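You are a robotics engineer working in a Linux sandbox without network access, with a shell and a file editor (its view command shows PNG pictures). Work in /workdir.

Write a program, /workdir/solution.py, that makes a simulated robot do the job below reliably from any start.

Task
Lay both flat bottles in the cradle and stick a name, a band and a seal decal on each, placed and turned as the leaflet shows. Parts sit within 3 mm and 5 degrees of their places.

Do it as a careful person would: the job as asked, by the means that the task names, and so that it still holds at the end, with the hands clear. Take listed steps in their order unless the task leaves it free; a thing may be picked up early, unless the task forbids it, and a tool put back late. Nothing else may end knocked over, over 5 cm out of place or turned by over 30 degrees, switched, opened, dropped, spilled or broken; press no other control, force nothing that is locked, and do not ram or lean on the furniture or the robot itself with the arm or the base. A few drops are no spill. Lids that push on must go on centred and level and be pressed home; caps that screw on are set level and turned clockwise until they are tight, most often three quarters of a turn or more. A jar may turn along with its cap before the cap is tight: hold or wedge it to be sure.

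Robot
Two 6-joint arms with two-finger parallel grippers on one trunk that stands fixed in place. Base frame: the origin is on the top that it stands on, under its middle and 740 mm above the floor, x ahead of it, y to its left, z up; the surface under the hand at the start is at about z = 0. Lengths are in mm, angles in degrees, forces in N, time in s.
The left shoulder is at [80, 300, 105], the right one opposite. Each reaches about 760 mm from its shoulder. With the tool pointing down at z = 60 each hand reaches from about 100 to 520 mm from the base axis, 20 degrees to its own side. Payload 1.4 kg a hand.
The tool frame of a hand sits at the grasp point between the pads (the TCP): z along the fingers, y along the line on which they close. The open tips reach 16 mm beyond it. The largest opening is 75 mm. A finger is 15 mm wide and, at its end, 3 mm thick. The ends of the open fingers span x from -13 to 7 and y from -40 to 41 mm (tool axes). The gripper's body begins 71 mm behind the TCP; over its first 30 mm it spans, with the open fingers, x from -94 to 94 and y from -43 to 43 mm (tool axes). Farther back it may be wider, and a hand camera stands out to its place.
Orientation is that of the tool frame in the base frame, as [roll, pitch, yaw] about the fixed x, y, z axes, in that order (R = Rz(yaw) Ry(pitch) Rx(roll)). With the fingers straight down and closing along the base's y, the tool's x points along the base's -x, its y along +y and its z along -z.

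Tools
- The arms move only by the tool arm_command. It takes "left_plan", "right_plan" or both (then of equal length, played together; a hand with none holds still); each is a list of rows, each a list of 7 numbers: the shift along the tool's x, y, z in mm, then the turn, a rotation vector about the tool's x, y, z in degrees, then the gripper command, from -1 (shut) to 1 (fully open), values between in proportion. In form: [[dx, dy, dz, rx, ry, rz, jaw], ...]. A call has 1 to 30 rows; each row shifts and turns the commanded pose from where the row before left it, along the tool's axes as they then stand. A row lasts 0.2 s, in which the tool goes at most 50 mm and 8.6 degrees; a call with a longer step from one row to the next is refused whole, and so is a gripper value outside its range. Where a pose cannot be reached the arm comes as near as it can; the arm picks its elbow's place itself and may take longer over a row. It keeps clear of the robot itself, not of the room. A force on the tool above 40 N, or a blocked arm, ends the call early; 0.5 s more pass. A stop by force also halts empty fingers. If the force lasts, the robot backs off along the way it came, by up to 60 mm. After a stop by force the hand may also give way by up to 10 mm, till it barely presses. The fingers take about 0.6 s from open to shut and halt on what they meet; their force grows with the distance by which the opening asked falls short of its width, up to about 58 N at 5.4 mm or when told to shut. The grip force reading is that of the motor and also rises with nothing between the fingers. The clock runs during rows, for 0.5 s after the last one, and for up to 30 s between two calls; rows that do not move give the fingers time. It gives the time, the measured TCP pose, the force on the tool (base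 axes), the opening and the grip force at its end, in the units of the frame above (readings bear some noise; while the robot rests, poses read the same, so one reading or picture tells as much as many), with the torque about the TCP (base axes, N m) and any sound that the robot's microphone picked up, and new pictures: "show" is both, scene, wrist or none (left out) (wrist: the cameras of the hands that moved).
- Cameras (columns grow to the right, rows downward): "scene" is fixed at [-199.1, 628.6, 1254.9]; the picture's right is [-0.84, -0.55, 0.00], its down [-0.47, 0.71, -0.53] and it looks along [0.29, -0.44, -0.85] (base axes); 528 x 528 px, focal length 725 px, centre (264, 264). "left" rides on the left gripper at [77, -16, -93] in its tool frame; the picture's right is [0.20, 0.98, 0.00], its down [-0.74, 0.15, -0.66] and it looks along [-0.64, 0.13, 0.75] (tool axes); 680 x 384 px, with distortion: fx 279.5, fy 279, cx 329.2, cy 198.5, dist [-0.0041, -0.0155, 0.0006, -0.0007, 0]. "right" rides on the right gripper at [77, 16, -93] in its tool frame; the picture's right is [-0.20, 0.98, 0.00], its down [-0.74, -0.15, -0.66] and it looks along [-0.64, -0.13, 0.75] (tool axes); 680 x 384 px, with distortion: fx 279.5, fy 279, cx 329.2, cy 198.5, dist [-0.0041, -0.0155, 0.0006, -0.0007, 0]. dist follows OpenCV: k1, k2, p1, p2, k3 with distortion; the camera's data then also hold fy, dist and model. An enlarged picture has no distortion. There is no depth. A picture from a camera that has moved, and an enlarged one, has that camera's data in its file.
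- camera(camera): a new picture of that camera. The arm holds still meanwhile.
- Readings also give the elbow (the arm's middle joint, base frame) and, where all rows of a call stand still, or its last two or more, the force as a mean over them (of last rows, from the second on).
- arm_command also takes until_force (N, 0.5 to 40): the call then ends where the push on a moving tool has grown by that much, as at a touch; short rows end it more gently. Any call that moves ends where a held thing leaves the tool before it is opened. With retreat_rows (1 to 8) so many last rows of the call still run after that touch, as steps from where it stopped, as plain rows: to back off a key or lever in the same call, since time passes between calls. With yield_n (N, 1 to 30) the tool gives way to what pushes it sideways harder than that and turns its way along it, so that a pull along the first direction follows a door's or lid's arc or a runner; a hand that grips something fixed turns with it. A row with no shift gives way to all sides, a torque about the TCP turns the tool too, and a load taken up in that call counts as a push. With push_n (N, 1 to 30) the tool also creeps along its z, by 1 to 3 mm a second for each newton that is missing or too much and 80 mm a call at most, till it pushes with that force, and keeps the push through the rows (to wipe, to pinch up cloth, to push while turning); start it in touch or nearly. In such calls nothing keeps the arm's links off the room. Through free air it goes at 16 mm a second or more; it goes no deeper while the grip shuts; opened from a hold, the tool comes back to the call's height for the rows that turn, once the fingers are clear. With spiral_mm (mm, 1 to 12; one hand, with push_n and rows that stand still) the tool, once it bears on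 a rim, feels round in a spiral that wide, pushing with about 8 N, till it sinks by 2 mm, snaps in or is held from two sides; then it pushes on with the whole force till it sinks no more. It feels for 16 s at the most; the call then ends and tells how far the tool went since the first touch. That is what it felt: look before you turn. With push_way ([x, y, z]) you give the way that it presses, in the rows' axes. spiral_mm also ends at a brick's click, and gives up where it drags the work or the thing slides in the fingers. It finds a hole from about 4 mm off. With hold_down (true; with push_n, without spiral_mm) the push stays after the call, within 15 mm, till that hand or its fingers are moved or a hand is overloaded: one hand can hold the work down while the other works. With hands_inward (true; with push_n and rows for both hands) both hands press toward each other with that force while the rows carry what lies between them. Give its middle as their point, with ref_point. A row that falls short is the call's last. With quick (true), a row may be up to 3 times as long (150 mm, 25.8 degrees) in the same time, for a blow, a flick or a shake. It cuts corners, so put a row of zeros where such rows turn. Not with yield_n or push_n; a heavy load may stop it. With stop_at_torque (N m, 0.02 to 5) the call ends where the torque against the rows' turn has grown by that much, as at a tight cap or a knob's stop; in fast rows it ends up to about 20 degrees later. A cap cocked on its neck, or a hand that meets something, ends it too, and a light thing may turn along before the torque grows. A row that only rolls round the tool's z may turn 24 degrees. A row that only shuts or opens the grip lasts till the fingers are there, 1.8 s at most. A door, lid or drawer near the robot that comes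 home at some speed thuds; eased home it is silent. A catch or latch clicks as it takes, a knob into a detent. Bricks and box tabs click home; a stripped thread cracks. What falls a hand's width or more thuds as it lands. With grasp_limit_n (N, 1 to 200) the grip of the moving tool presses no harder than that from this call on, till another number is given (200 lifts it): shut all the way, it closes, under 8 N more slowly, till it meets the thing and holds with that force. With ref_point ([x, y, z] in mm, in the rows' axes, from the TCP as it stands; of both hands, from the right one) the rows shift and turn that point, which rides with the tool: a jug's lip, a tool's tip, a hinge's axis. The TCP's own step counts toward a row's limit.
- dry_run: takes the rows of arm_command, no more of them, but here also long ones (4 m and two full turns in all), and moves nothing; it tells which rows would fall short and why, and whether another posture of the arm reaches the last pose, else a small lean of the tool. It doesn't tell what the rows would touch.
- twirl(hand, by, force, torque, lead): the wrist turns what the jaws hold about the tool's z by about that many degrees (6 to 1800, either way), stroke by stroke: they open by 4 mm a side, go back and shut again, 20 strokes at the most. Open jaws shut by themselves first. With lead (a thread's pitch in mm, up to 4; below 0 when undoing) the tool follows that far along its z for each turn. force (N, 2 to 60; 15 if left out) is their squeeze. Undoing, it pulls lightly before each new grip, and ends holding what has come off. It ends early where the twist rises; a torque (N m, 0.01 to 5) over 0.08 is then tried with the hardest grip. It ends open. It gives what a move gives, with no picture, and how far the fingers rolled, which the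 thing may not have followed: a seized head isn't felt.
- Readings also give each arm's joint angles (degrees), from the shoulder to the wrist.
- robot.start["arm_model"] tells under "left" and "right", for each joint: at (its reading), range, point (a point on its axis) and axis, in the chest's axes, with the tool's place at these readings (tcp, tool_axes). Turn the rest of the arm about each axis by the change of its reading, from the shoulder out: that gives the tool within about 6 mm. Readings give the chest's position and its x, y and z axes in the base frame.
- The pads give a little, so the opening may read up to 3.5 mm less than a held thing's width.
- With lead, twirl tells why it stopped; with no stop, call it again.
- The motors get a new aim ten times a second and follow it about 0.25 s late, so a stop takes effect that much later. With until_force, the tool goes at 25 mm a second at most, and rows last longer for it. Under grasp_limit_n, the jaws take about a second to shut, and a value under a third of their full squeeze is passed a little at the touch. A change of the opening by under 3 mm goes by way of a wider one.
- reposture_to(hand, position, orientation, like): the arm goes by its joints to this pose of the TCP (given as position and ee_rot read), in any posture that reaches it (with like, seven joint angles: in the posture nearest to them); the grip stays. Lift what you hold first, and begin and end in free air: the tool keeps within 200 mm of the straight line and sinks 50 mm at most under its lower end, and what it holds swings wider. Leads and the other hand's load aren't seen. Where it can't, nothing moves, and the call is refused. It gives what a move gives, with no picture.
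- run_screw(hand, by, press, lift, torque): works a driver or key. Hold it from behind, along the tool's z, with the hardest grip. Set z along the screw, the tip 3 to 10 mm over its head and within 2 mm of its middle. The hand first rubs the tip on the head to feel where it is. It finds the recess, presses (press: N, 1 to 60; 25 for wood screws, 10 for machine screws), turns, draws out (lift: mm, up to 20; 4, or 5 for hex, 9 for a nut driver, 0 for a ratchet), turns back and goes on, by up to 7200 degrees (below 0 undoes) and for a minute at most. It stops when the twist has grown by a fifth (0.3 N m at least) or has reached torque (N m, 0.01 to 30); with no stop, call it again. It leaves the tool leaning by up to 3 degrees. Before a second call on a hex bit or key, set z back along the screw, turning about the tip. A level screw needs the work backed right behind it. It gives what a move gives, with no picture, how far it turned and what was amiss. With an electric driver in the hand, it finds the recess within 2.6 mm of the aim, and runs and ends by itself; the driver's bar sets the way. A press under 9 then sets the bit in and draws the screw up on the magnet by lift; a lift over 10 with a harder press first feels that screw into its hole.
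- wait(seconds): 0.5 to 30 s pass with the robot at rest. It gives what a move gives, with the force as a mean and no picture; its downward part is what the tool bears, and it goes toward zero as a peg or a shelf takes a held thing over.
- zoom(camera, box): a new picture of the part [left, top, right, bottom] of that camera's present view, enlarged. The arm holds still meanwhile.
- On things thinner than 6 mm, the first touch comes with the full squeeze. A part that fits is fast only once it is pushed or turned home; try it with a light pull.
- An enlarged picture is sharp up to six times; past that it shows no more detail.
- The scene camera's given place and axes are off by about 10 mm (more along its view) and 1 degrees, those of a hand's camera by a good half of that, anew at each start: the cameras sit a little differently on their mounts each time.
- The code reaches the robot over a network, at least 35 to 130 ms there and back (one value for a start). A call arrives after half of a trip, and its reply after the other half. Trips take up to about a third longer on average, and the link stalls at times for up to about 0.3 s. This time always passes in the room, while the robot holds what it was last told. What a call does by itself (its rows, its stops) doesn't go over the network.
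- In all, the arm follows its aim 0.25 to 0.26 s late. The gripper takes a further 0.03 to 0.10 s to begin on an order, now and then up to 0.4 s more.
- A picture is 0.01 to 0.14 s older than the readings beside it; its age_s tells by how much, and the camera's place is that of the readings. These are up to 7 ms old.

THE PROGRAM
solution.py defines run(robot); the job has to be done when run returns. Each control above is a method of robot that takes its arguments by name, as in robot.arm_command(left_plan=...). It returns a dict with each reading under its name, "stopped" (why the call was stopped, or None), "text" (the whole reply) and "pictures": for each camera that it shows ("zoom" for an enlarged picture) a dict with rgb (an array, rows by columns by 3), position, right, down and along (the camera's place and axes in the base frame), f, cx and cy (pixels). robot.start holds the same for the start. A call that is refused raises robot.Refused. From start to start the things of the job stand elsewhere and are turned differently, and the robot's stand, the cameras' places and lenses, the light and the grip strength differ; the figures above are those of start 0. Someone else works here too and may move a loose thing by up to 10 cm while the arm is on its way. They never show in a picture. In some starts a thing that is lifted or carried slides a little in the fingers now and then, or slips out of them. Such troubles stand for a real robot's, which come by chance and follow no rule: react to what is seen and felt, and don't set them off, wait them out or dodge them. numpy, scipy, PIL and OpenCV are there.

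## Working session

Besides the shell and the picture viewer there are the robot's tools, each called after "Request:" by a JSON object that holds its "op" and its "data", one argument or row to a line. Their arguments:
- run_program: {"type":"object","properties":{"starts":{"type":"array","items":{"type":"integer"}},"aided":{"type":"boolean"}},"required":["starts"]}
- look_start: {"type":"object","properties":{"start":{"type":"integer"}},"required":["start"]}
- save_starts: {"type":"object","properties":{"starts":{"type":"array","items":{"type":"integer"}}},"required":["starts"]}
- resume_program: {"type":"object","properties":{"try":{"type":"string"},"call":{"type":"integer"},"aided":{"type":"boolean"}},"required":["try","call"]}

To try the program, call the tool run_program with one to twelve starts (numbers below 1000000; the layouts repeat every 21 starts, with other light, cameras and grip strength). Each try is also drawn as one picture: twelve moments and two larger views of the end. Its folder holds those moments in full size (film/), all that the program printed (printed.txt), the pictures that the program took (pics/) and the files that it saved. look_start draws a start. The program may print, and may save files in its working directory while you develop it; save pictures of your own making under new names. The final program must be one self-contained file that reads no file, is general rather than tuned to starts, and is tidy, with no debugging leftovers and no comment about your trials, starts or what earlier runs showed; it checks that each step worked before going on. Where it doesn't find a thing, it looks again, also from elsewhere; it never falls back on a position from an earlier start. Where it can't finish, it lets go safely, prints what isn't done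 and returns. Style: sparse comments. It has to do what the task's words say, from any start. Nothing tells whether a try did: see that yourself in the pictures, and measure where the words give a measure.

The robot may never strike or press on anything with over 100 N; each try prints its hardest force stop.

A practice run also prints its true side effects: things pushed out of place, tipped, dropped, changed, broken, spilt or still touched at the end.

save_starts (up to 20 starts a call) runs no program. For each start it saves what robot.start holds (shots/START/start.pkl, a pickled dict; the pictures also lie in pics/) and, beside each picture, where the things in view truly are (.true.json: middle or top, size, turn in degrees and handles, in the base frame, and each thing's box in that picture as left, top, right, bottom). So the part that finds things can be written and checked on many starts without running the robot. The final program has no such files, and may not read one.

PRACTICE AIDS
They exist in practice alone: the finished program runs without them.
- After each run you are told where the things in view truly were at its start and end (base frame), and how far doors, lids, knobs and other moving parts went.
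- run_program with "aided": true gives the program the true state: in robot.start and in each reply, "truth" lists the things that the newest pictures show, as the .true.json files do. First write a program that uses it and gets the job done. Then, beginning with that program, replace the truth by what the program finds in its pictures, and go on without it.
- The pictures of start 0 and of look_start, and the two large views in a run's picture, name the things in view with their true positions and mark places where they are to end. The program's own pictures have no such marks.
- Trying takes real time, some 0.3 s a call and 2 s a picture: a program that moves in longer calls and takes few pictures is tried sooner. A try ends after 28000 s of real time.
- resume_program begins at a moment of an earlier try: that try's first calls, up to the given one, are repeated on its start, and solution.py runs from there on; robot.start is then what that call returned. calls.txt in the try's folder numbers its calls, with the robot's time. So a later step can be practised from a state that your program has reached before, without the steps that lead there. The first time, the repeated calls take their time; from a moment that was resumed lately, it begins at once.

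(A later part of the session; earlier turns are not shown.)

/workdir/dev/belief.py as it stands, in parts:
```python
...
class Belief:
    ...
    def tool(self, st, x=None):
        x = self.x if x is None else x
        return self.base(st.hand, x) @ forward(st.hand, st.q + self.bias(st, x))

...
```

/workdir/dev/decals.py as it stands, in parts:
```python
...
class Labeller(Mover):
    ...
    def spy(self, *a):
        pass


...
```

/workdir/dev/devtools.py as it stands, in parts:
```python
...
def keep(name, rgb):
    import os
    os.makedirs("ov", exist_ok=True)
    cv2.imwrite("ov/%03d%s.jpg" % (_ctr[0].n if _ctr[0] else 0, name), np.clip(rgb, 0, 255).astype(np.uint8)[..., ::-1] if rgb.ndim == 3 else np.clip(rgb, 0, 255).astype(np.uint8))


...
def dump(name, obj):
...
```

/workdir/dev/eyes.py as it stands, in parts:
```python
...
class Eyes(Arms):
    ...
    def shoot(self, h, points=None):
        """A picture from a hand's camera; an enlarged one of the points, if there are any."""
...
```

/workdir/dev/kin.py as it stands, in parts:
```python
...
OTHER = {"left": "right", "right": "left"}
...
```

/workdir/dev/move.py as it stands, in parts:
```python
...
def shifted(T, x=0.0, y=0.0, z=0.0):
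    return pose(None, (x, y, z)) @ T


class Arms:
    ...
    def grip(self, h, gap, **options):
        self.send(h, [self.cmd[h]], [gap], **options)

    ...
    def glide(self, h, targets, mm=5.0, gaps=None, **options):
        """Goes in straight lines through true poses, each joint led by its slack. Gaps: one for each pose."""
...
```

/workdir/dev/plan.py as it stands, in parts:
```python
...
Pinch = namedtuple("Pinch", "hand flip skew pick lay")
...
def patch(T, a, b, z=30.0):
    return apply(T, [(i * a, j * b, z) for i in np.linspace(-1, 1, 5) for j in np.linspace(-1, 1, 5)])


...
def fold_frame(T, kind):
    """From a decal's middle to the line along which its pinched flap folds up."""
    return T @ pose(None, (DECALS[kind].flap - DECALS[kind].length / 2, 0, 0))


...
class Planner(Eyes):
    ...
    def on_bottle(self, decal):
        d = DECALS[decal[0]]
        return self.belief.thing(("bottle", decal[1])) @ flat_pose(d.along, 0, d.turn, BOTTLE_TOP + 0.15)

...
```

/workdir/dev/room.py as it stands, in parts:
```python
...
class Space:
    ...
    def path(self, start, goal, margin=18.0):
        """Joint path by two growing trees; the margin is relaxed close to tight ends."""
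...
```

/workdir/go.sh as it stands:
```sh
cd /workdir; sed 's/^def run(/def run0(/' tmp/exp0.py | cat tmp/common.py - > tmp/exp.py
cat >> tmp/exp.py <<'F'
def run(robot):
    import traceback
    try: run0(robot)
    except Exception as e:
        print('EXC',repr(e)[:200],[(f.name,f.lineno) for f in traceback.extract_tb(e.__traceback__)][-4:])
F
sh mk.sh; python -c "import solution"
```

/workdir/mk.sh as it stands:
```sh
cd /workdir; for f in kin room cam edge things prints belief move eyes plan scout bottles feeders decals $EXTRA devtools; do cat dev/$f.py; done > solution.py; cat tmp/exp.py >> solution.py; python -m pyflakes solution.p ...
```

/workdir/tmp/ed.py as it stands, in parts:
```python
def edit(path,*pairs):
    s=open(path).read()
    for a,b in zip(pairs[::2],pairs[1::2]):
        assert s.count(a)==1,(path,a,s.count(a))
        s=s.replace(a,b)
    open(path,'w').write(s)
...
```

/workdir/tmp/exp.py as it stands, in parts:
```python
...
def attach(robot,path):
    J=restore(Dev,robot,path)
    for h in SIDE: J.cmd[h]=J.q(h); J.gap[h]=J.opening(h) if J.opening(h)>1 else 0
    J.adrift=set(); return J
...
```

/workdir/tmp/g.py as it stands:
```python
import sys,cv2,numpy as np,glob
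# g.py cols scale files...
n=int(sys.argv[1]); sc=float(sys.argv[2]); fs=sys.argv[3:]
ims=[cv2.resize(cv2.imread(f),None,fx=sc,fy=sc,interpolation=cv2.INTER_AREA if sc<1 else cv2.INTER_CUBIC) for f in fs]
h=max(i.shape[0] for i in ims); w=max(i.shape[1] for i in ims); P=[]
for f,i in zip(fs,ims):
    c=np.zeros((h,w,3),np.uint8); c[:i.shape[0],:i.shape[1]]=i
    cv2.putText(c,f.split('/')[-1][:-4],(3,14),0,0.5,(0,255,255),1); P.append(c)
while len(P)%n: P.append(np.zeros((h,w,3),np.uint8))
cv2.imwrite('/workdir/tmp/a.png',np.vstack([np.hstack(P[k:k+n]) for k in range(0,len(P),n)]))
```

```bash
cd /workdir; cat dev/decals.py dev/devtools.py
```

```text
# ---------------------------------------------------------------- the decals

DABS = {"name": [(0, 0), (14, 0), (26, 0), (-14, 0), (-26, 0)],
        "band": [(0, 0), (10, 0), (18, 0), (-10, 0), (-18, 0)],
        "seal": [(0, 0), (10, 0), (-10, 0), (0, 8), (0, -8)]}


class Labeller(Mover):
    """Peels the decals off their feeders and sticks them on."""

    def __init__(self, robot):
        super().__init__(robot)
        self.prints = {}

    def close_up(self, h, T, kind, margin):
        return self.shoot(h, patch(T, DECALS[kind].length / 2 + margin, DECALS[kind].width / 2 + margin, 0))

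    def learn(self, side):
        """Takes the look of a feeder's decals while they are still untouched."""
        key, places, decals = ("feeder", side), [], [(kind, side) for kind in DECALS]
        for _ in range(3):
            h = self.locate(key, away=places).stance.hand
            view = self.shoot(h, patch(self.on_feeder(decals[0]), 40, 68, 0))
            self.update(view, [key])
            for decal in decals:
                look = Print(decal[0], view, inv(self.belief.camera(view)) @ self.on_feeder(decal))
                note("print", decal, round(look.quality, 1))
                if decal not in self.prints or look.quality > self.prints[decal].quality:
                    self.prints[decal] = look
            if min(self.prints[decal].quality for decal in decals) > 6:
                return
            places.append(view.told[:3, 3])

    def measure(self, view, decal, place, **options):
        found = self.prints[decal].find(view, inv(self.belief.camera(view)) @ place, **options)
        note("measure", view.stance.hand[0], decal, round(found[0], 2), found[1], round(found[2], 1), "true", relative(self, decal), truth(self, decal[0]))
        return found

    def gauge(self, h, decal, **options):
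        """Measures a decal against its bottle, both in one enlarged picture."""
        key = ("bottle", decal[1])
        self.belief.loosen(key, 0.3)
        view = self.shoot(h, self.extent(key))
        self.update(view, [key])
        return self.measure(view, decal, self.on_bottle(decal), **options)

    def find_on_feeder(self, decal):
        side, places = self.slots[decal][0], []
        for reach in (9, 20, 30):
            view = self.locate(("feeder", side), away=places)
            close = self.close_up(view.stance.hand, self.on_feeder(decal), decal[0], reach + 3)
            score, offset, _ = self.measure(close, decal, self.on_feeder(decal), reach=reach)
            if score > 0.55:
                if np.abs(offset).max() > 1.2:
                    self.slots[decal] = side, self.slots[decal][1] @ flat_pose(*offset)
                return
            places.append(view.told[:3, 3])
        del self.slots[decal]
        raise Trouble("the decal is no longer on its feeder")

    def peel(self, decal, pinch):
        """Scoops up the overhanging flap and pulls the decal off. Gives the fingertips' distance from the fold."""
        h, kind, key, pitch = pinch.hand, decal[0], ("feeder", self.slots[decal][0]), pinch.pick
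        gaps, way = scoop_path(kind, pitch, pinch.skew)

        def at(tip):
            return pinch_pose(fold_frame(self.on_feeder(decal), kind), pinch, pitch, *tip, self.gap[h])

        def still_there(reach=3):
            place = self.on_feeder(decal)
            return self.measure(self.close_up(h, place, kind, 12), decal, place, reach=reach)[0]

        self.park(OTHER[h])
        self.grip(h, gaps[0])
        self.travel_to(h, at(way[0] + 22 * ray(pitch) + (0, 10)))
        for tip in (way[0] + 22 * ray(pitch), way[0]):
            if not self.expect(h, key) and still_there() < 0.5:
                raise Trouble("the feeder isn't where it was")
            self.reach(h, at(tip), 4, 1.2, 4)
        self.update(self.shoot(h))
        self.reach(h, at(way[1] - (0.5, 0)), 2, 1.0)
        self.glide(h, [at(tip) for tip in way[2:-1]], 2)
        for gap in gaps[1:]:
            self.reach(h, at(way[-1]), 2, 1.0, 4)
            self.spy("ready", decal, h)
            self.grip(h, gap, grasp_limit_n=6)
        self.grip(h, 0, grasp_limit_n=200)
        self.spy("shut", decal, h)
        tip = apply(inv(fold_frame(self.on_feeder(decal), kind)) @ self.tool(h), TIP)[[0, 2]]
        stand, rest = float(tip @ ray(pitch)), DECALS[kind].length - DECALS[kind].flap
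        note("stand", tip, stand)
        arc = [tip + ((1, 0) + ray(pitch * t)) * (0.4 * rest, rest) for t in (0.25, 0.5, 0.75, 1)]
        self.glide(h, [at(tip) for tip in arc + [arc[-1] + (0, 15)]], 3)
        self.spy("peeled", decal, h)
        if np.linalg.norm(tip_error(self.tool(h), at(arc[-1] + (0, 15)))[:3]) > 9:
            self.glide(h, [at(arc[1])], 3)
            self.grip(h, gaps[0])
            raise Trouble("the decal doesn't come off")
        if still_there(14) > 0.5:
            raise Trouble("the decal stayed on the feeder")
        out = inv(at((0, 0)))[:3, :3] @ self.on_feeder(decal)[:3, :3] @ rot("y", pitch)[:, 0]
        self.holding[h] = decal, np.array([(*(TIP + out * s), 13) for s in np.arange(8, DECALS[kind].length - 12, 12)])
        return stand

    def lay(self, decal, pinch, stand):
        """Draws the decal down from its far end, lifting it again until it lies right, and lets go of it."""
        h, kind, pitch, aim = pinch.hand, decal[0], pinch.lay, np.eye(4)
        arc, eyes = fold_path(kind, pitch, stand), [h]

        def at(tip):
            return pinch_pose(fold_frame(self.on_bottle(decal) @ aim, kind), pinch, pitch, *tip, 0)

        def post_lookout(away=()):
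            poses = [at(tip) for tip in (arc[0], arc[-1] + (0, 22), (-DECALS[kind].flap - 6, 25))]
            cost, eye, q = self.lookout(decal, h, poses, away)
            note("lookout", cost)
            if cost < 130 + 80 * len(away):
                self.travel(eye, q, False)
                self.update(self.shoot(eye))
                eyes[:] = eye, h

        def observe():
            for attempt in range(3):
                for eye in eyes:
                    found = self.gauge(eye, decal, held=True, reach=9 + 4 * attempt)
                    if found[0] > (0.6, 0.5, 0.4)[attempt]:
                        return found[1:]
                post_lookout([(self.tool(eyes[0]) @ self.belief.mount(eyes[0]))[:3, 3]])
            raise Trouble("the decal can't be seen on the bottle")

        self.travel_to(h, at(arc[-1] + (0, 22)))
        post_lookout()
        for z in (10, 3):
            self.update(self.shoot(h))
            self.reach(h, at(arc[-1] + (0, z)), 4, 1.5, 3)
        self.glide(h, [at(tip) for tip in arc[:1:-1]], 2.5)
        for attempt in range(10):
            self.update(self.shoot(h))
            self.settle(h, at(arc[2]), 0.7, 6)
            self.glide(h, [at(arc[1]), at(arc[0] - (0, 0.5))], 2)
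            offset, height = observe()
            if math.hypot(*offset[:2]) < 1 + 0.1 * attempt and abs(offset[2]) < 2 + 0.15 * attempt or attempt == 9:
                break
            now = inv(self.on_bottle(decal)) @ self.tool(h) @ inv(at(arc[0])) @ self.on_bottle(decal) @ aim
            note("now", untwist(now), "aim", untwist(aim))
            lift = [shifted(self.tool(h), *(at(tip) - at(arc[0]))[:3, 3]) for tip in arc[1:4]]
            aim = inv(flat_pose(*offset)) @ flat_pose(*now[:2, 3], yaw_of(now))
            self.glide(h, lift + [at(arc[3]), at(arc[2])], 2.5)
        self.let_go(decal, pinch, self.on_bottle(decal) @ flat_pose(*offset), height)
        self.gauge(eyes[0], decal, held=True)

    def let_go(self, decal, pinch, place, height):
        """Lowers the flap on the finger that its glue clings to, and draws that finger off level with the bottle."""
        h, flap, frame, along = pinch.hand, DECALS[decal[0]].flap, fold_frame(place, decal[0]), ray(pinch.lay)
        T, low = self.tool(h), skim_height(pinch.lay, pinch.skew)
        tip = apply(inv(frame) @ T, TIP)[[0, 2]]
        depth = np.clip(flap - (tip - (0, np.clip(height, 0, 3))) @ along, 3, flap - 2)
        flattest = math.degrees(math.asin(min((low + depth * along[1]) / flap, 1)))
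        wide = np.clip(depth * math.tan(math.radians(min(pinch.lay - flattest, 65))) + 4, 9, 13)
        start = tip + along[::-1] * (-wide / 2, wide / 2)
        way = [(flap + 1) * ray(angle) - depth * along for angle in np.linspace(pinch.lay - 20, flattest, 3)]
        way = np.minimum.accumulate([start] + [np.maximum(p, (-99, low)) for p in way + [(-flap - 4, low)]])[1:]
        note("let go", tip, round(depth, 1), round(flattest), round(wide), start, way.round(1).tolist())

        def at(lower):
            x, z = lower - start
            return shifted(T, *frame[:3, :3] @ (x, 0, z))

        self.spy("down", decal, h)
        self.grip(h, wide)
        self.holding.pop(h, None)
        self.spy("open", decal, h)
        if not self.glide(h, [at(p) for p in way], 1):
            self.glide(h, [at(way[-1])], 1)
        self.spy("off", decal, h)
        self.glide(h, [at(way[-1] + (-2, 4)), at(way[-1] + (-2, 25))], 3)

    def dab_pose(self, decal, R, spot, z):
        """The shut fingertips' lowest part stands over a spot of the decal."""
        tips = np.r_[FINGER[:4], FINGER[:4] * (1, -1, 1)] @ R.T
        lowest = tips[tips[:, 2] < tips[:, 2].min() + 1].mean(0)
        return pose(R, apply(self.on_bottle(decal), (*spot, z)) - lowest)

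    def choose_dab(self, decal):
        options = []
        for h, yaw, lean, tip in itertools.product(SIDE, range(0, 360, 90), (0, -12, 12, -24, 24, -36, 36), (0, -15, 15)):
            R = rot("z", yaw_of(self.on_bottle(decal)) + yaw) @ rot("x", lean) @ rot("y", 180 + tip)
            cost = 0.6 * abs(lean) + abs(tip) + 15 * (yaw % 180 == 0) + 10 * (np.abs(self.q(h) - PARK).max() < 5)
            if not options or cost < min(options)[0]:
                spots = DABS[decal[0]]
                steps = [(self.dab_pose(decal, R, spot, z), 0) for spot in spots[2::2] for z in (2, 25)]
                strain = self.strain(h, steps)
                if strain is not None:
                    options.append((cost + strain, len(options), h, R))
        if not options:
            raise Trouble("no hand can press the decal on")
        return min(options)[2:]

    def press(self, decal):
        h, R = self.choose_dab(decal)
        note("dab", h, R[:, 2], R[:, 1])
        self.park(OTHER[h])
        self.grip(h, 0)
        self.travel_to(h, self.dab_pose(decal, R, (0, 0), 25))
        self.update(self.shoot(h))
        for spot in DABS[decal[0]]:
            for depth in (0, 2, 4):
                over = self.dab_pose(decal, R, spot, 7)
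                self.glide(h, [shifted(self.tool(h), z=max(0, over[2, 3] - self.tool(h)[2, 3])), over,
                               shifted(over, z=-7.5 - depth)], 3)
                force = self.bear(h, 12)
                self.ease(h)
                if force > 7:
                    break
            else:
                raise Trouble("the decal couldn't be pressed on")
        self.glide(h, [shifted(self.tool(h), z=30)], 5)

    def inspect(self, decal):
        """The decal's distance from its place and its turn, or None if it isn't seen there."""
        places = []
        for _ in range(3):
            view = self.locate(("bottle", decal[1]), away=places)
            score, (x, y, turn), _ = self.gauge(view.stance.hand, decal)
            if score > 0.6:
                return math.hypot(x, y), abs(turn)
            places.append(view.told[:3, 3])
        return None

    def fetch(self, decal, failed):
        """Picks a decal up, if possible in a way that hasn't failed yet."""
        self.find_on_feeder(decal)
        lays = [(least + 25 * failed.count(pinch[:3]), extra + 25 * failed.count(pinch[:3]), pinch)
                for least, extra, pinch in self.ways_to_lay(decal)]
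        cost, pinch = self.choose_pinch(decal, sorted(lays))
        if pinch is None:
            self.present(self.slots[decal][0])
            raise Trouble("no hand can carry it there")
        note(decal, cost, pinch)
        failed.append(pinch[:3])
        stand = self.peel(decal, pinch)
        del self.slots[decal]
        return pinch, stand

    def stick(self, decal):
        failed, pinch = [], None
        for attempt in range(6):
            try:
                if decal in self.slots:
                    if not self.seated(decal[1], 1.6):
                        self.load(decal[1])
                    pinch, stand = self.fetch(decal, failed)
                if pinch and pinch.hand in self.holding:
                    self.lay(decal, pinch, stand)
                if not self.inspect(decal):
                    break
                return self.press(decal)
            except Trouble as trouble:
                note("TROUBLE", decal, trouble)
                self.free_hands()
                if pinch:
                    pinch = pinch._replace(lay=min(pinch.lay + 5, 90))
        self.holding.clear()
        raise Trouble("it didn't get onto the bottle")

    def spy(self, *a):
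        pass


# ---------------------------------------------------------------- the job

def attempt(job, what, step, *arguments):
    try:
        return step(*arguments)
    except (Trouble, job.robot.Refused) as trouble:
        print("Trouble with %s: %s" % (what, trouble))
        job.free_hands()


def work(job):
    """Does the job; gives what a last look finds undone."""
    decals = [(kind, side) for kind in DECALS for side in SIDE]
    job.survey()
    for side in SIDE:
        job.learn(side)
    for side in SIDE:
        attempt(job, "the %s bottle" % side, job.load, side)
    checkpoint(job, "bottles")
    for side in SIDE:
        attempt(job, "the %s feeder" % side, job.present, side)
    checkpoint(job, "feeders")
    for decal in decals:
        attempt(job, "the %s %s" % decal[::-1], job.stick, decal)
        checkpoint(job, "".join(decal))
    undone = ["the %s feeder isn't back in its place" % key[1] for key in list(job.homes)
              if not attempt(job, "the %s feeder" % key[1], job.put_back, key)]
    for side in SIDE:
        if not attempt(job, "the %s bottle" % side, job.seated, side, 1.9):
            undone.append("the %s bottle isn't seated in the cradle" % side)
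        for kind in DECALS:
            error = attempt(job, "the %s %s" % (side, kind), job.inspect, (kind, side))
            if not error or error[0] > 3 or error[1] > 5:
                undone.append("the %s %s isn't in its place" % (side, kind))
    return undone


_log = []
_ctr = [None]


def note(*a):
    if __name__ == "builtins" or globals().get("OFFLINE"):
        return print(*a)
    with open("log.txt", "a") as f:
        print(_ctr[0].n if _ctr[0] else "", *a, file=f)
    if str(a[0]).startswith("TROUBLE"):
        print(_ctr[0].n if _ctr[0] else "", *a)


def overlay(E, v, reach=3):
    B = E.belief
    im = v.rgb[..., ::-1].copy()
    for s, p, n, uv in B.contours(v, [s for k in E.things(v.stance.hand) for s in E.solids(k)], B.x):
        off, st = find_edges(colour_map(v, s.colour), uv, n, reach, s.least)
        for u, o, t in zip(uv, off, st):
            cv2.circle(im, tuple((u * 16).round().astype(int)), 14, (0, 255, 0) if t > 0 and abs(o) < 1.1 else (0, 255, 255) if t > 0 else (255, 0, 255), -1, cv2.LINE_AA, 4)
    return im


def keep(name, rgb):
    import os
    os.makedirs("ov", exist_ok=True)
    cv2.imwrite("ov/%03d%s.jpg" % (_ctr[0].n if _ctr[0] else 0, name), np.clip(rgb, 0, 255).astype(np.uint8)[..., ::-1] if rgb.ndim == 3 else np.clip(rgb, 0, 255).astype(np.uint8))


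def _update(self, view, keys=None, _f=Eyes.update):
    out = _f(self, view, keys)
    if _ctr[0]:
        keep("", overlay(self, view)[..., ::-1])
    return out


Eyes.update = _update


def dump(name, obj):
    import pickle

    class P(pickle.Pickler):
        def persistent_id(self, o):
            return o.__name__ if isinstance(o, type) and o in (Belief, View, Stance, globals().get("Pinch"), globals().get("Grasp"), globals().get("Print")) else None
    with open(name + ".pkl", "wb") as f:
        P(f).dump(obj)


def undump(path):
    import pickle

    class U(pickle.Unpickler):
        def persistent_load(self, n):
            return globals()[n]
    return U(open(path, "rb")).load()


class Counter:
    def __init__(self, robot, n=0):
        self._r, self.n, self.truth = robot, n, {}
        _ctr[0] = self

    def __getattr__(self, k):
        a = getattr(self._r, k)
        if k in ("start", "Refused"):
            return a

        def f(**kw):
            self.n += 1
            r = a(**kw)
            self.truth = r.get("truth") or self.truth
            return r
        return f


def checkpoint(job, name):
    job.reply = job.robot.wait(seconds=0.5)
    d = {k: v for k, v in job.__dict__.items() if k not in ("robot", "reply")}
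    dump(name, (job.robot.n, d))
    note("CHECKPOINT", name, job.robot.n, "t", job.reply["t"])


def restore(cls, robot, path):
    n, d = undump(path)
    job = cls.__new__(cls)
    job.__dict__.update(d)
    job.robot, job.reply = Counter(robot, n), robot.start
    return job


def truth(job, word):
    return [(t["name"][:10], t["centre"], t["yaw"], t["tilt"]) for t in job.robot.truth if word in t["name"] and "carton" not in t["name"]]


def relative(job, decal):
    """True offset of a decal from its place on the bottle, in the decal's axes."""
    T = job.robot.truth
    b = [t for t in T if "bottle" in t["name"]]
    d = [t for t in T if decal[0] in t["name"] and "carton" not in t["name"]]
    if not b or not d:
        return None
    P = job.on_bottle(decal)[:2, 3]
    b, d = (min(l, key=lambda t: np.linalg.norm(t["centre"][:2] - P)) for l in (b, d))
    D = inv(flat_pose(*b["centre"][:2], b["yaw"] + 90) @ flat_pose(DECALS[decal[0]].along, 0, DECALS[decal[0]].turn)) @ flat_pose(*d["centre"][:2], d["yaw"] + 90 * (decal[0] == "name"))
    return (D[:2, 3].round(1).tolist(), round(yaw_of(D)), d["centre"][2], d["tilt"]) if np.linalg.norm(D[:2, 3]) < 40 else None


np.set_printoptions(precision=2, suppress=True, linewidth=170)
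```

```bash
cd /workdir; cat tmp/l.sh; ls runs | tail -8; ls runs/061_start3 | head -30; grep -n "TROUBLE\|CHECKPOINT\|grasp\|seat error\|stopped\|effort\|better place\|nudge" runs/061_start3/log.txt | cut -c1-190 | head -120
```

```text
d=$(ls -d runs/$1* | tail -1); awk -v a=${2:-0} -v b=${3:-99999} '$1>=a && $1<=b' $d/log.txt | grep -v "${4:- fit\|settle\|print\|bear\|lead\|detect}" | sed "s/\[('.*//; s/np.float64//g; s/('\([a-z]*\)', '\(.\)[a-z]*')/\1-\2/g; s/  */ /g" | cut -c1-160
057_start4
058_start4
059_start4
060_start4
061_start11
061_start3
061_start4
061_start8
bandleft.pkl
bandright.pkl
bottles.pkl
calls.txt
feeders.pkl
film
film.png
log.txt
nameleft.pkl
nameright.pkl
ov
pics
printed.txt
sealleft.pkl
sealright.pkl
solution.py
68:49 seat error left [111.27 284.67 -26.    -8.11]
69:49 grasp (0.0, Grasp(hand='left', flip=0, lean=0, along=-10))
77:62 stopped: stopped in row 7 (left hand): the held thing left the tool; the commanded pose is now the measured one
78:62 TROUBLE the bottle couldn't be lifted
79:62 TROUBLE the bottle couldn't be lifted
85:73 seat error left [111.51 282.78 -26.    -7.98]
86:73 grasp (0.0, Grasp(hand='left', flip=0, lean=0, along=-10))
109:120 seat error left [ 1.55 -0.12  0.   -0.12]
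111:123 seat error right [ 131.17 -256.97  -26.    -13.43]
112:123 grasp (0.0, Grasp(hand='right', flip=0, lean=0, along=-10))
140:176 seat error right [2.27 0.06 0.   0.23]
141:176 grasp (0.0, Grasp(hand='right', flip=0, lean=0, along=-10))
169:222 seat error right [ 1.26 -0.09  0.    0.19]
170:223 CHECKPOINT bottles 223 t 303.2
172:225 effort left inf [168.1  160.85   8.61]
173:225 nudge left [ 39.5 -50. ] 21 -23.77903125302003 [152.9  165.82] 1.7601004877772646
188:243 effort left inf [153.83 161.07  -1.73]
189:243 nudge left [26. 65.] 23 -9.917817153939716 [159.52 146.14] -11.4305345597119
203:262 effort left inf [156.52 145.32 -10.35]
204:262 nudge left [ 7. 65.] 29 12.660045257742809 [160.16 129.74] -16.305561580391103
218:281 effort left inf [153.63 129.21 -15.38]
219:281 nudge right [ 39.5 -50. ] 29 23.125238106388835 [138.44 134.17] -26.228538920704867
231:302 effort left inf [139.72 133.76 -26.8 ]
232:302 better place 19.186637757028166 Hold(hand='left', end=1, tilt=55) (array([290.  , 183.76]), -24.000000000000004)
265:341 effort left 6.180000000000001 [286.31 183.95 -24.32]
266:341 better place -23.82 None False
269:343 effort right 81.74614340553114 [ 279.95 -212.36  -25.33]
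270:343 better place 35.85703404681746 Hold(hand='right', end=-1, tilt=55) (array([ 310.  , -237.36]), -36.0)
280:361 stopped: stopped in row 2 (right hand): the force on the tool passed its limit at 45 N (the readings are from after the stop); the commanded pose is now the measured one
281:366 CHECKPOINT feeders 366 t 561.7
283:369 seat error left [1.59 0.02 0.   0.02]
368:545 CHECKPOINT nameleft 545 t 841.9
371:547 seat error right [0.94 0.64 0.   0.19]
416:609 CHECKPOINT nameright 609 t 958.8
418:611 seat error left [ 1.74  0.51  0.   -0.22]
501:794 CHECKPOINT bandleft 794 t 1221.7
503:796 seat error right [0.12 0.25 0.   0.15]
581:965 CHECKPOINT bandright 965 t 1465.8
583:967 seat error left [ 3.2   0.56  0.   -0.2 ]
585:969 seat error left [ 3.23  0.53  0.   -0.15]
586:969 grasp (0.0, Grasp(hand='left', flip=0, lean=0, along=-10))
613:1028 seat error left [ 2.91  0.17  0.   -0.31]
614:1028 grasp (0.0, Grasp(hand='left', flip=0, lean=0, along=-10))
638:1085 seat error left [ 3.87  0.2   0.   -0.26]
639:1085 grasp (0.0, Grasp(hand='left', flip=0, lean=0, along=-10))
663:1143 seat error left [ 4.39  0.12  0.   -0.26]
664:1143 grasp (0.0, Grasp(hand='left', flip=0, lean=0, along=-10))
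672:1165 TROUBLE the hand doesn't get down to the bottle
673:1165 TROUBLE the hand doesn't get down to the bottle
675:1171 seat error left [ 4.79 -0.05  0.   -0.21]
676:1171 grasp (0.0, Grasp(hand='left', flip=0, lean=0, along=-10))
700:1228 seat error left [ 4.01  0.07  0.   -0.39]
701:1228 grasp (0.0, Grasp(hand='left', flip=0, lean=0, along=-10))
725:1284 seat error left [ 3.48  0.13  0.   -0.36]
726:1284 grasp (0.0, Grasp(hand='left', flip=0, lean=0, along=-10))
750:1340 TROUBLE ('seal', 'left') it won't lie in the cradle
752:1342 seat error left [ 4.12 -0.13  0.   -0.32]
754:1344 seat error left [ 4.18 -0.07  0.   -0.31]
755:1344 grasp (0.0, Grasp(hand='left', flip=0, lean=0, along=-10))
779:1399 seat error left [ 4.19  0.22  0.   -0.37]
780:1399 grasp (0.0, Grasp(hand='left', flip=0, lean=0, along=-10))
804:1457 seat error left [ 4.98 -0.15  0.   -0.18]
805:1457 grasp (0.0, Grasp(hand='left', flip=0, lean=0, along=-10))
829:1513 seat error left [ 2.83  0.2   0.   -0.16]
830:1513 grasp (0.0, Grasp(hand='left', flip=0, lean=0, along=-10))
853:1571 seat error left [ 3.8  -0.14  0.   -0.44]
854:1571 grasp (0.0, Grasp(hand='left', flip=0, lean=0, along=-10))
878:1629 seat error left [ 4.49  0.19  0.   -0.12]
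879:1629 grasp (0.0, Grasp(hand='left', flip=0, lean=0, along=-10))
903:1687 seat error left [ 3.2   0.25  0.   -0.24]
904:1687 grasp (0.0, Grasp(hand='left', flip=0, lean=0, along=-10))
926:1742 TROUBLE ('seal', 'left') it won't lie in the cradle
928:1744 seat error left [ 2.92  0.14  0.   -0.29]
930:1746 seat error left [ 3.    0.24  0.   -0.31]
931:1746 grasp (0.0, Grasp(hand='left', flip=0, lean=0, along=-10))
939:1767 TROUBLE the hand doesn't get down to the bottle
940:1767 TROUBLE the hand doesn't get down to the bottle
942:1773 seat error left [ 3.15  0.21  0.   -0.32]
943:1773 grasp (0.0, Grasp(hand='left', flip=0, lean=0, along=-10))
966:1831 seat error left [ 4.72 -0.13  0.    0.24]
967:1831 grasp (0.0, Grasp(hand='left', flip=0, lean=0, along=-10))
975:1855 stopped: stopped in row 7 (left hand): the held thing left the tool; the commanded pose is now the measured one
976:1855 TROUBLE the bottle couldn't be lifted
977:1855 TROUBLE the bottle couldn't be lifted
992:1872 seat error left [ 5.14 -0.8   0.    0.18]
993:1872 grasp (0.0, Grasp(hand='left', flip=0, lean=0, along=-10))
1017:1915 seat error left [ 1.88  0.03  0.   -0.08]
1058:1984 CHECKPOINT sealleft 1984 t 2588.2
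1061:1986 seat error right [ 0.67  1.29  0.   -0.93]
1097:2042 TROUBLE ('seal', 'right') the decal can't be seen on the bottle
1123:2072 TROUBLE ('seal', 'right') the decal can't be seen on the bottle
1158:2107 TROUBLE ('seal', 'right') the decal can't be seen on the bottle
1189:2141 TROUBLE ('seal', 'right') the decal can't be seen on the bottle
1234:2185 TROUBLE ('seal', 'right') the decal can't be seen on the bottle
1264:2224 TROUBLE ('seal', 'right') the decal can't be seen on the bottle
1265:2229 CHECKPOINT sealright 2229 t 2923.4
1289:2255 stopped: 3 (row 3: the arm would meet the robot's body; short by 5.0 mm and 1.0 degrees) right_position: [242.8, -516.7
1291:2258 stopped: 1 (row 1: the arm would meet the robot's body; short by 12.0 mm and 3.0 degrees) right_position: [242.7, -516.
1292:2260 stopped: 1 (row 1: the arm would meet the robot's body; short by 11.0 mm and 3.0 degrees) right_position: [242.6, -516.
1293:2263 stopped: 1 (row 1: the arm would meet the robot's body; short by 22.0 mm and 5.0 degrees) right_position: [242.5, -516.
1301:2273 seat error left [ 1.82  0.5   0.   -0.15]
1317:2284 seat error right [ 0.34  0.72  0.   -0.32]
```

```bash
cd /workdir; sh tmp/l.sh 061_start11 500 566 "fit" | cut -c1-260
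```

```text
505 settle 4 [ 0.8 2.7 -4.6 0.9 -0.5 0.3]
511 settle 4 [ 0.4 0.1 -1.1 0.8 0.3 0.2]
517 settle 4 [ 0.3 -0.2 -0.1 0.5 0.9 0. ]
521 settle 2 [-0.4 0.1 -0.7 0.4 0.3 0. ]
523 stand [-5.95 8.47] 10.349983404032349
525 measure l name-r 0.19 [0. 0. 0.] 0.0 true None 
526 lookout 53.69930635254606
531 settle 1 [-0.3 1.1 0.5 0.1 -0.1 -0.1]
534 settle 1 [ 0.6 -0.5 1. 0.1 -0.5 -0. ]
542 settle 6 [-0.3 -0.4 0.2 0.3 -0.2 -0.2]
544 measure r name-r 0.92 [1.64 1.17 0.21] 1.4 true ([7.0, 1.0], 0, 70.0, 3) 
544 now [ 0.81 0.41 2.35 -0.39 0.2 -0.16] aim [0. 0. 0. 0. 0. 0.]
547 settle 1 [-0.4 -0.5 -0. 0. -0.1 -0. ]
549 measure r name-r 0.91 [0.64 0.27 0.09] 0.9 true ([6.0, 0.0], 0, 69.0, 2) 
549 let go [-5.79 10.77] 8.5 26 10 [-10.03 8.32] [[-11.8, 6.1], [-13.4, 4.0], [-14.6, 1.7], [-24.0, 1.3]]
553 measure r name-r 0.36 [-3.51 0.16 -0.2 ] 2.1 true ([12.0, -1.0], 0, 62.0, 3) 
558 measure r name-r 0.3 [-1.81 -0.33 -0.56] 1.0 true ([12.0, -1.0], 0, 62.0, 3) 
561 measure r name-r 0.33 [-3.29 -1.51 0.53] 1.0 true ([12.0, -1.0], 0, 62.0, 3) 
564 measure r name-r 0.24 [0. 0. 0.] 0.0 true ([12.0, -1.0], 0, 62.0, 3) 
565 CHECKPOINT nameright 565 t 1010.9
```

```bash
cd /workdir; sed -n '546,554p' runs/061_start11/calls.txt | cut -c1-700; echo; sed -n '488,496p' runs/061_start8/calls.txt | cut -c1-500; sh tmp/l.sh 061_start8 470 500 "fit" | cut -c1-260; grep -n "let go" runs/061_start*/log.txt | cut -c1-200
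```

```text
546 977.0 s camera
547 978.1 s arm_command
548 980.9 s arm_command
549 980.9 s zoom
550 982.3 s arm_command
551 987.1 s arm_command
552 989.9 s arm_command
553 989.9 s zoom
554 997.9 s arm_command

488 890.1 s arm_command
489 892.4 s arm_command
490 892.5 s zoom
491 893.9 s arm_command
492 897.3 s arm_command
493 900.0 s arm_command
494 900.1 s zoom
495 906.1 s arm_command
496 909.0 s arm_command
471 measure l band-l 0.14 [0. 0. 0.] 0.0 true None 
472 lookout 28.492352607146707
476 settle 0 [-0.5 -1.2 0.2 -0.3 -0.3 -0.4]
479 settle 1 [ 0.3 0.2 -0.6 0.2 0.1 0.1]
482 settle 1 [-0.2 0. -0.2 0.1 0.1 -0.5]
484 measure r band-l 0.89 [ 2.29 -0.37 0.13] 0.6 true ([5.0, 0.0], 0, 66.0, 0) 
484 now [ 0.33 0.01 0.45 -0.24 0.18 -0.13] aim [0. 0. 0. 0. 0. 0.]
488 settle 2 [-0. -0. 0.3 -0.3 0. 0.1]
490 measure r band-l 0.9 [-0.28 -0.44 -0.18] 0.9 true ([3.0, -1.0], 0, 66.0, 0) 
490 let go [-4.78 7.22] 6.8 28 9 [-8.46 4.63] [[-9.0, 3.5], [-9.5, 2.7], [-9.9, 1.9], [-18.7, 1.4]]
494 measure r band-l 0.24 [0. 0. 0.] 0.0 true ([5.0, 25.0], 73, 63.0, 6) 
498 measure l band-l 0.18 [0. 0. 0.] 0.0 true ([5.0, 25.0], 73, 63.0, 6) 
runs/061_start11/log.txt:302:368 let go [-5.43 12.34] 6.5 21 10 [-10.13  10.15] [[-12.1, 8.9], [-14.9, 5.5], [-16.9, 1.5], [-24.0, 1.1]]
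runs/061_start11/log.txt:430:549 let go [-5.79 10.77] 8.5 26 10 [-10.03   8.32] [[-11.8, 6.1], [-13.4, 4.0], [-14.6, 1.7], [-24.0, 1.3]]
runs/061_start11/log.txt:476:608 let go [-3.51  6.07] 8.3 34 9 [-7.2   3.49] [[-8.1, 2.2], [-8.1, 2.1], [-8.2, 2.0], [-18.7, 1.4]]
runs/061_start11/log.txt:514:685 let go [-4.94  6.52] 7.0 34 9 [-8.39  3.62] [[-9.1, 2.8], [-9.1, 2.8], [-9.1, 2.8], [-18.7, 2.8]]
runs/061_start11/log.txt:558:760 let go [-3.94  4.46] 6.9 33 9 [-7.38  1.57] [[-7.5, 1.6], [-7.5, 1.6], [-7.5, 1.6], [-16.7, 1.6]]
runs/061_start11/log.txt:596:841 let go [-3.51  5.61] 7.8 44 9 [-6.96  2.71] [[-7.0, 2.7], [-7.0, 2.7], [-7.0, 2.7], [-16.7, 2.7]]
runs/061_start3/log.txt:355:516 let go [-6.47 13.36] 6.2 20 10 [-11.12  11.19] [[-12.2, 9.2], [-15.1, 5.6], [-17.1, 1.5], [-24.0, 1.1]]
runs/061_start3/log.txt:402:581 let go [-4.14 12.4 ] 6.9 22 12 [-9.64 10.4 ] [[-11.1, 9.6], [-14.6, 5.8], [-17.1, 1.4], [-24.0, 1.0]]
runs/061_start3/log.txt:488:766 let go [-4.9   6.78] 7.4 30 9 [-8.35  3.88] [[-8.8, 2.2], [-8.8, 2.1], [-8.9, 2.1], [-18.7, 1.6]]
runs/061_start3/log.txt:568:937 let go [-4.41 10.54] 3.3 16 9 [-8.64  9.  ] [[-9.0, 8.9], [-12.0, 5.5], [-14.0, 1.3], [-18.7, 1.0]]
runs/061_start3/log.txt:1045:1956 let go [-5.34  5.73] 5.5 27 9 [-8.79  2.83] [[-8.8, 2.6], [-8.8, 2.3], [-8.8, 2.0], [-16.7, 1.6]]
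runs/061_start4/log.txt:208:244 let go [-7.76 12.32] 5.5 18 9 [-11.66  10.07] [[-13.4, 8.8], [-15.7, 5.4], [-17.3, 1.6], [-24.0, 1.3]]
runs/061_start4/log.txt:263:318 let go [-5.26 11.93] 7.0 22 11 [-10.03   9.71] [[-11.9, 8.5], [-14.6, 5.3], [-16.5, 1.5], [-24.0, 1.1]]
runs/061_start4/log.txt:307:387 let go [-5.59  5.36] 7.7 36 9 [-9.04  2.47] [[-9.0, 2.5], [-9.0, 2.5], [-9.0, 2.5], [-18.7, 2.5]]
runs/061_start4/log.txt:352:461 let go [-5.27  6.85] 6.9 29 9 [-8.95  4.27] [[-9.0, 3.3], [-9.4, 2.6], [-9.8, 1.9], [-18.7, 1.4]]
runs/061_start4/log.txt:405:551 let go [-2.37  4.19] 8.8 41 9 [-5.82  1.3 ] [[-6.2, 1.3], [-6.2, 1.3], [-6.2, 1.3], [-16.7, 1.3]]
runs/061_start4/log.txt:453:653 let go [-3.14  4.47] 9.0 42 9 [-6.59  1.58] [[-6.6, 1.6], [-6.6, 1.6], [-6.6, 1.6], [-16.7, 1.6]]
runs/061_start8/log.txt:280:334 let go [-5.81 12.45] 6.3 20 10 [-10.47  10.28] [[-12.2, 9.2], [-15.1, 5.6], [-17.1, 1.5], [-24.0, 1.1]]
runs/061_start8/log.txt:337:420 let go [-7.4  12.84] 5.3 17 9 [-11.3   10.59] [[-13.4, 8.9], [-15.8, 5.4], [-17.4, 1.6], [-24.0, 1.3]]
runs/061_start8/log.txt:385:490 let go [-4.78  7.22] 6.8 28 9 [-8.46  4.63] [[-9.0, 3.5], [-9.5, 2.7], [-9.9, 1.9], [-18.7, 1.4]]
runs/061_start8/log.txt:422:540 let go [-0.46  7.53] 10.1 46 12 [-6.54  7.  ] [[-6.5, 4.1], [-8.0, 2.8], [-10.0, 1.2], [-18.7, 0.5]]
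runs/061_start8/log.txt:468:617 let go [-4.46  6.2 ] 5.1 26 9 [-8.14  3.62] [[-8.3, 3.6], [-8.9, 2.8], [-9.4, 1.9], [-16.7, 1.4]]
runs/061_start8/log.txt:512:692 let go [-2.2   7.38] 6.1 49 9 [-6.54  6.22] [[-6.5, 5.4], [-6.9, 4.9], [-7.4, 4.5], [-16.7, 3.7]]
```

```bash
cd /workdir; cat tmp/ed.py; python - <<'E'
import sys; sys.path.insert(0,'tmp')
from ed import *
edit('dev/devtools.py','''            r = a(**kw)
''','''            with open("args.txt", "a") as out:
                print(repr((self.n, k, kw)), file=out)
            r = a(**kw)
''','''def restore(''','''def snapshot(job, name, *extra):
    d = {k: v for k, v in job.__dict__.items() if k not in ("robot", "reply")}
    dump("%s_%d" % (name, job.robot.n), (job.robot.n, dict(d, extra=extra)))


def restore(''')
edit('dev/decals.py','''        h, flap, frame, along = pinch.hand''','''        snapshot(self, "letgo", decal, pinch, place, height)
        h, flap, frame, along = pinch.hand''')
E
cat > tmp/exp0.py <<'E'
def both(J,tag,decal,h):
    J.spy(tag,decal,h)
    v=J.shoot(OTHER[h],patch(J.on_bottle(decal),45,25,8)); keep('side_'+tag,v.rgb)
def run(robot):
    J=attach(robot,'/workdir/runs/061_start11/nameright.pkl'); J.robot.n=549
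    decal=('name','right'); h='left'; pinch=Pinch('left',0,0,55,60)
    frame=fold_frame(J.on_bottle(decal),'name')
    both(J,'down',decal,h)
    T=J.tool(h); start=np.array([-10.03,8.32])
    J.grip(h,10); both(J,'open',decal,h)
    for k,p in enumerate([[-11.8, 6.1], [-13.4, 4.0], [-14.6, 1.7],[-18,1.5], [-24.0, 1.3],[-26,5.3]]):
        x,z=p-start
        J.glide(h,[shifted(T,*frame[:3,:3]@(x,0,z))],1); both(J,'w%d'%k,decal,h)
E
sh go.sh
```

```text
def edit(path,*pairs):
    s=open(path).read()
    for a,b in zip(pairs[::2],pairs[1::2]):
        assert s.count(a)==1,(path,a,s.count(a))
        s=s.replace(a,b)
    open(path,'w').write(s)
def between(path,a,b,new):
    s=open(path).read(); i=s.index(a); j=s.index(b,i) if b else len(s)
    open(path,'w').write(s[:i]+new+s[j:])
```

Request:
{"op": "resume_program", "data": {
  "try": "061_start11",
  "call": 549,
  "aided": true
}}

```text
start 11: the program ran to its end; ended at 993 s after 23 calls; force stops 0; side effects: none; picture: runs/062_start11/film.png
truly, at the start (base frame, mm): flat red bottle middle [135.0, 467.0, 17.0], turned -93.0 degrees; band decal middle [240.0, 317.0, 75.0], turned 17.0 degrees; name decal middle [257.0, 280.0, 75.0], turned -73.0 degrees; blue seal decal middle [265.0, 235.0, 75.0], turned 17.0 degrees; flat red bottle middle [297.0, -353.0, 17.0], turned -57.0 degrees; band decal middle [163.0, -134.0, 75.0], turned -9.0 degrees; name decal middle [163.0, -175.0, 75.0], turned -99.0 degrees; green seal decal middle [149.0, -219.0, 75.0], turned -9.0 degrees; decal feeder middle [289.0, 286.0, 38.0], turned -73.0 degrees; name decal carton middle [560.0, -290.0, 35.0], turned -87.0 degrees; decal feeder middle [194.0, -183.0, 38.0], turned -99.0 degrees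; seal decal carton middle [550.0, -465.0, 35.0], turned -95.0 degrees; decal squeegee middle [315.0, 40.0, 30.0], turned -90.0 degrees; leaflet middle [488.0, 77.0, 133.0], turned -86.0 degrees
truly, at the end (base frame, mm): flat red bottle middle [167.0, 108.0, 43.0], turned -90.0 degrees; band decal middle [273.0, 331.0, 75.0], turned -1.0 degrees; name decal middle [147.0, 109.0, 60.0], turned -90.0 degrees; blue seal decal middle [272.0, 245.0, 75.0], turned -1.0 degrees; flat red bottle middle [167.0, -28.0, 43.0], turned -90.0 degrees; name decal middle [150.0, -29.0, 61.0], turned -90.0 degrees; decal squeegee middle [315.0, 40.0, 30.0], turned -90.0 degrees; decal feeder middle [288.0, -245.0, 38.0], turned -128.0 degrees; leaflet middle [488.0, 77.0, 133.0], turned -86.0 degrees; decal feeder middle [311.0, 287.0, 38.0], turned -91.0 degrees; name decal carton middle [560.0, -290.0, 35.0], turned -87.0 degrees
```

```bash
cd /workdir; cat runs/062_start11/log.txt | cut -c1-200; python tmp/g.py 2 0.9 $(ls runs/062_start11/ov/*side_* | head -8)
```

```text
550 spy down ([153, -28, 69], -90.0, 2) gap 0.0 tip [128.1 -28.5  70.4] F [-0.6, -0.4, 0.5]
553 spy open ([151, -28, 68], -90.0, 0) gap 10.1 tip [128.9 -28.5  70. ] F [0.8, 0.0, 0.2]
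556 spy w0 ([149, -28, 65], -90.0, 0) gap 10.1 tip [124.6 -28.4  64.3] F [-0.3, 0.4, 0.7]
559 spy w1 ([149, -28, 65], -90.0, 1) gap 10.1 tip [124.6 -27.9  64.5] F [0.6, 1.5, -0.5]
562 spy w2 ([150, -29, 63], -90.0, 5) gap 10.1 tip [121.1 -31.7  63.8] F [0.1, 1.1, 0.0]
565 spy w3 ([150, -29, 62], -90.0, 2) gap 9.8 tip [120.5 -30.7  63.3] F [0.7, -0.3, 1.0]
568 spy w4 ([150, -29, 61], -90.0, 2) gap 9.8 tip [118.  -30.7  63.3] F [0.5, 1.6, 0.1]
571 spy w5 ([150, -29, 61], -90.0, 2) gap 10.1 tip [111.2 -29.4  63.2] F [0.2, 0.5, 0.3]
```

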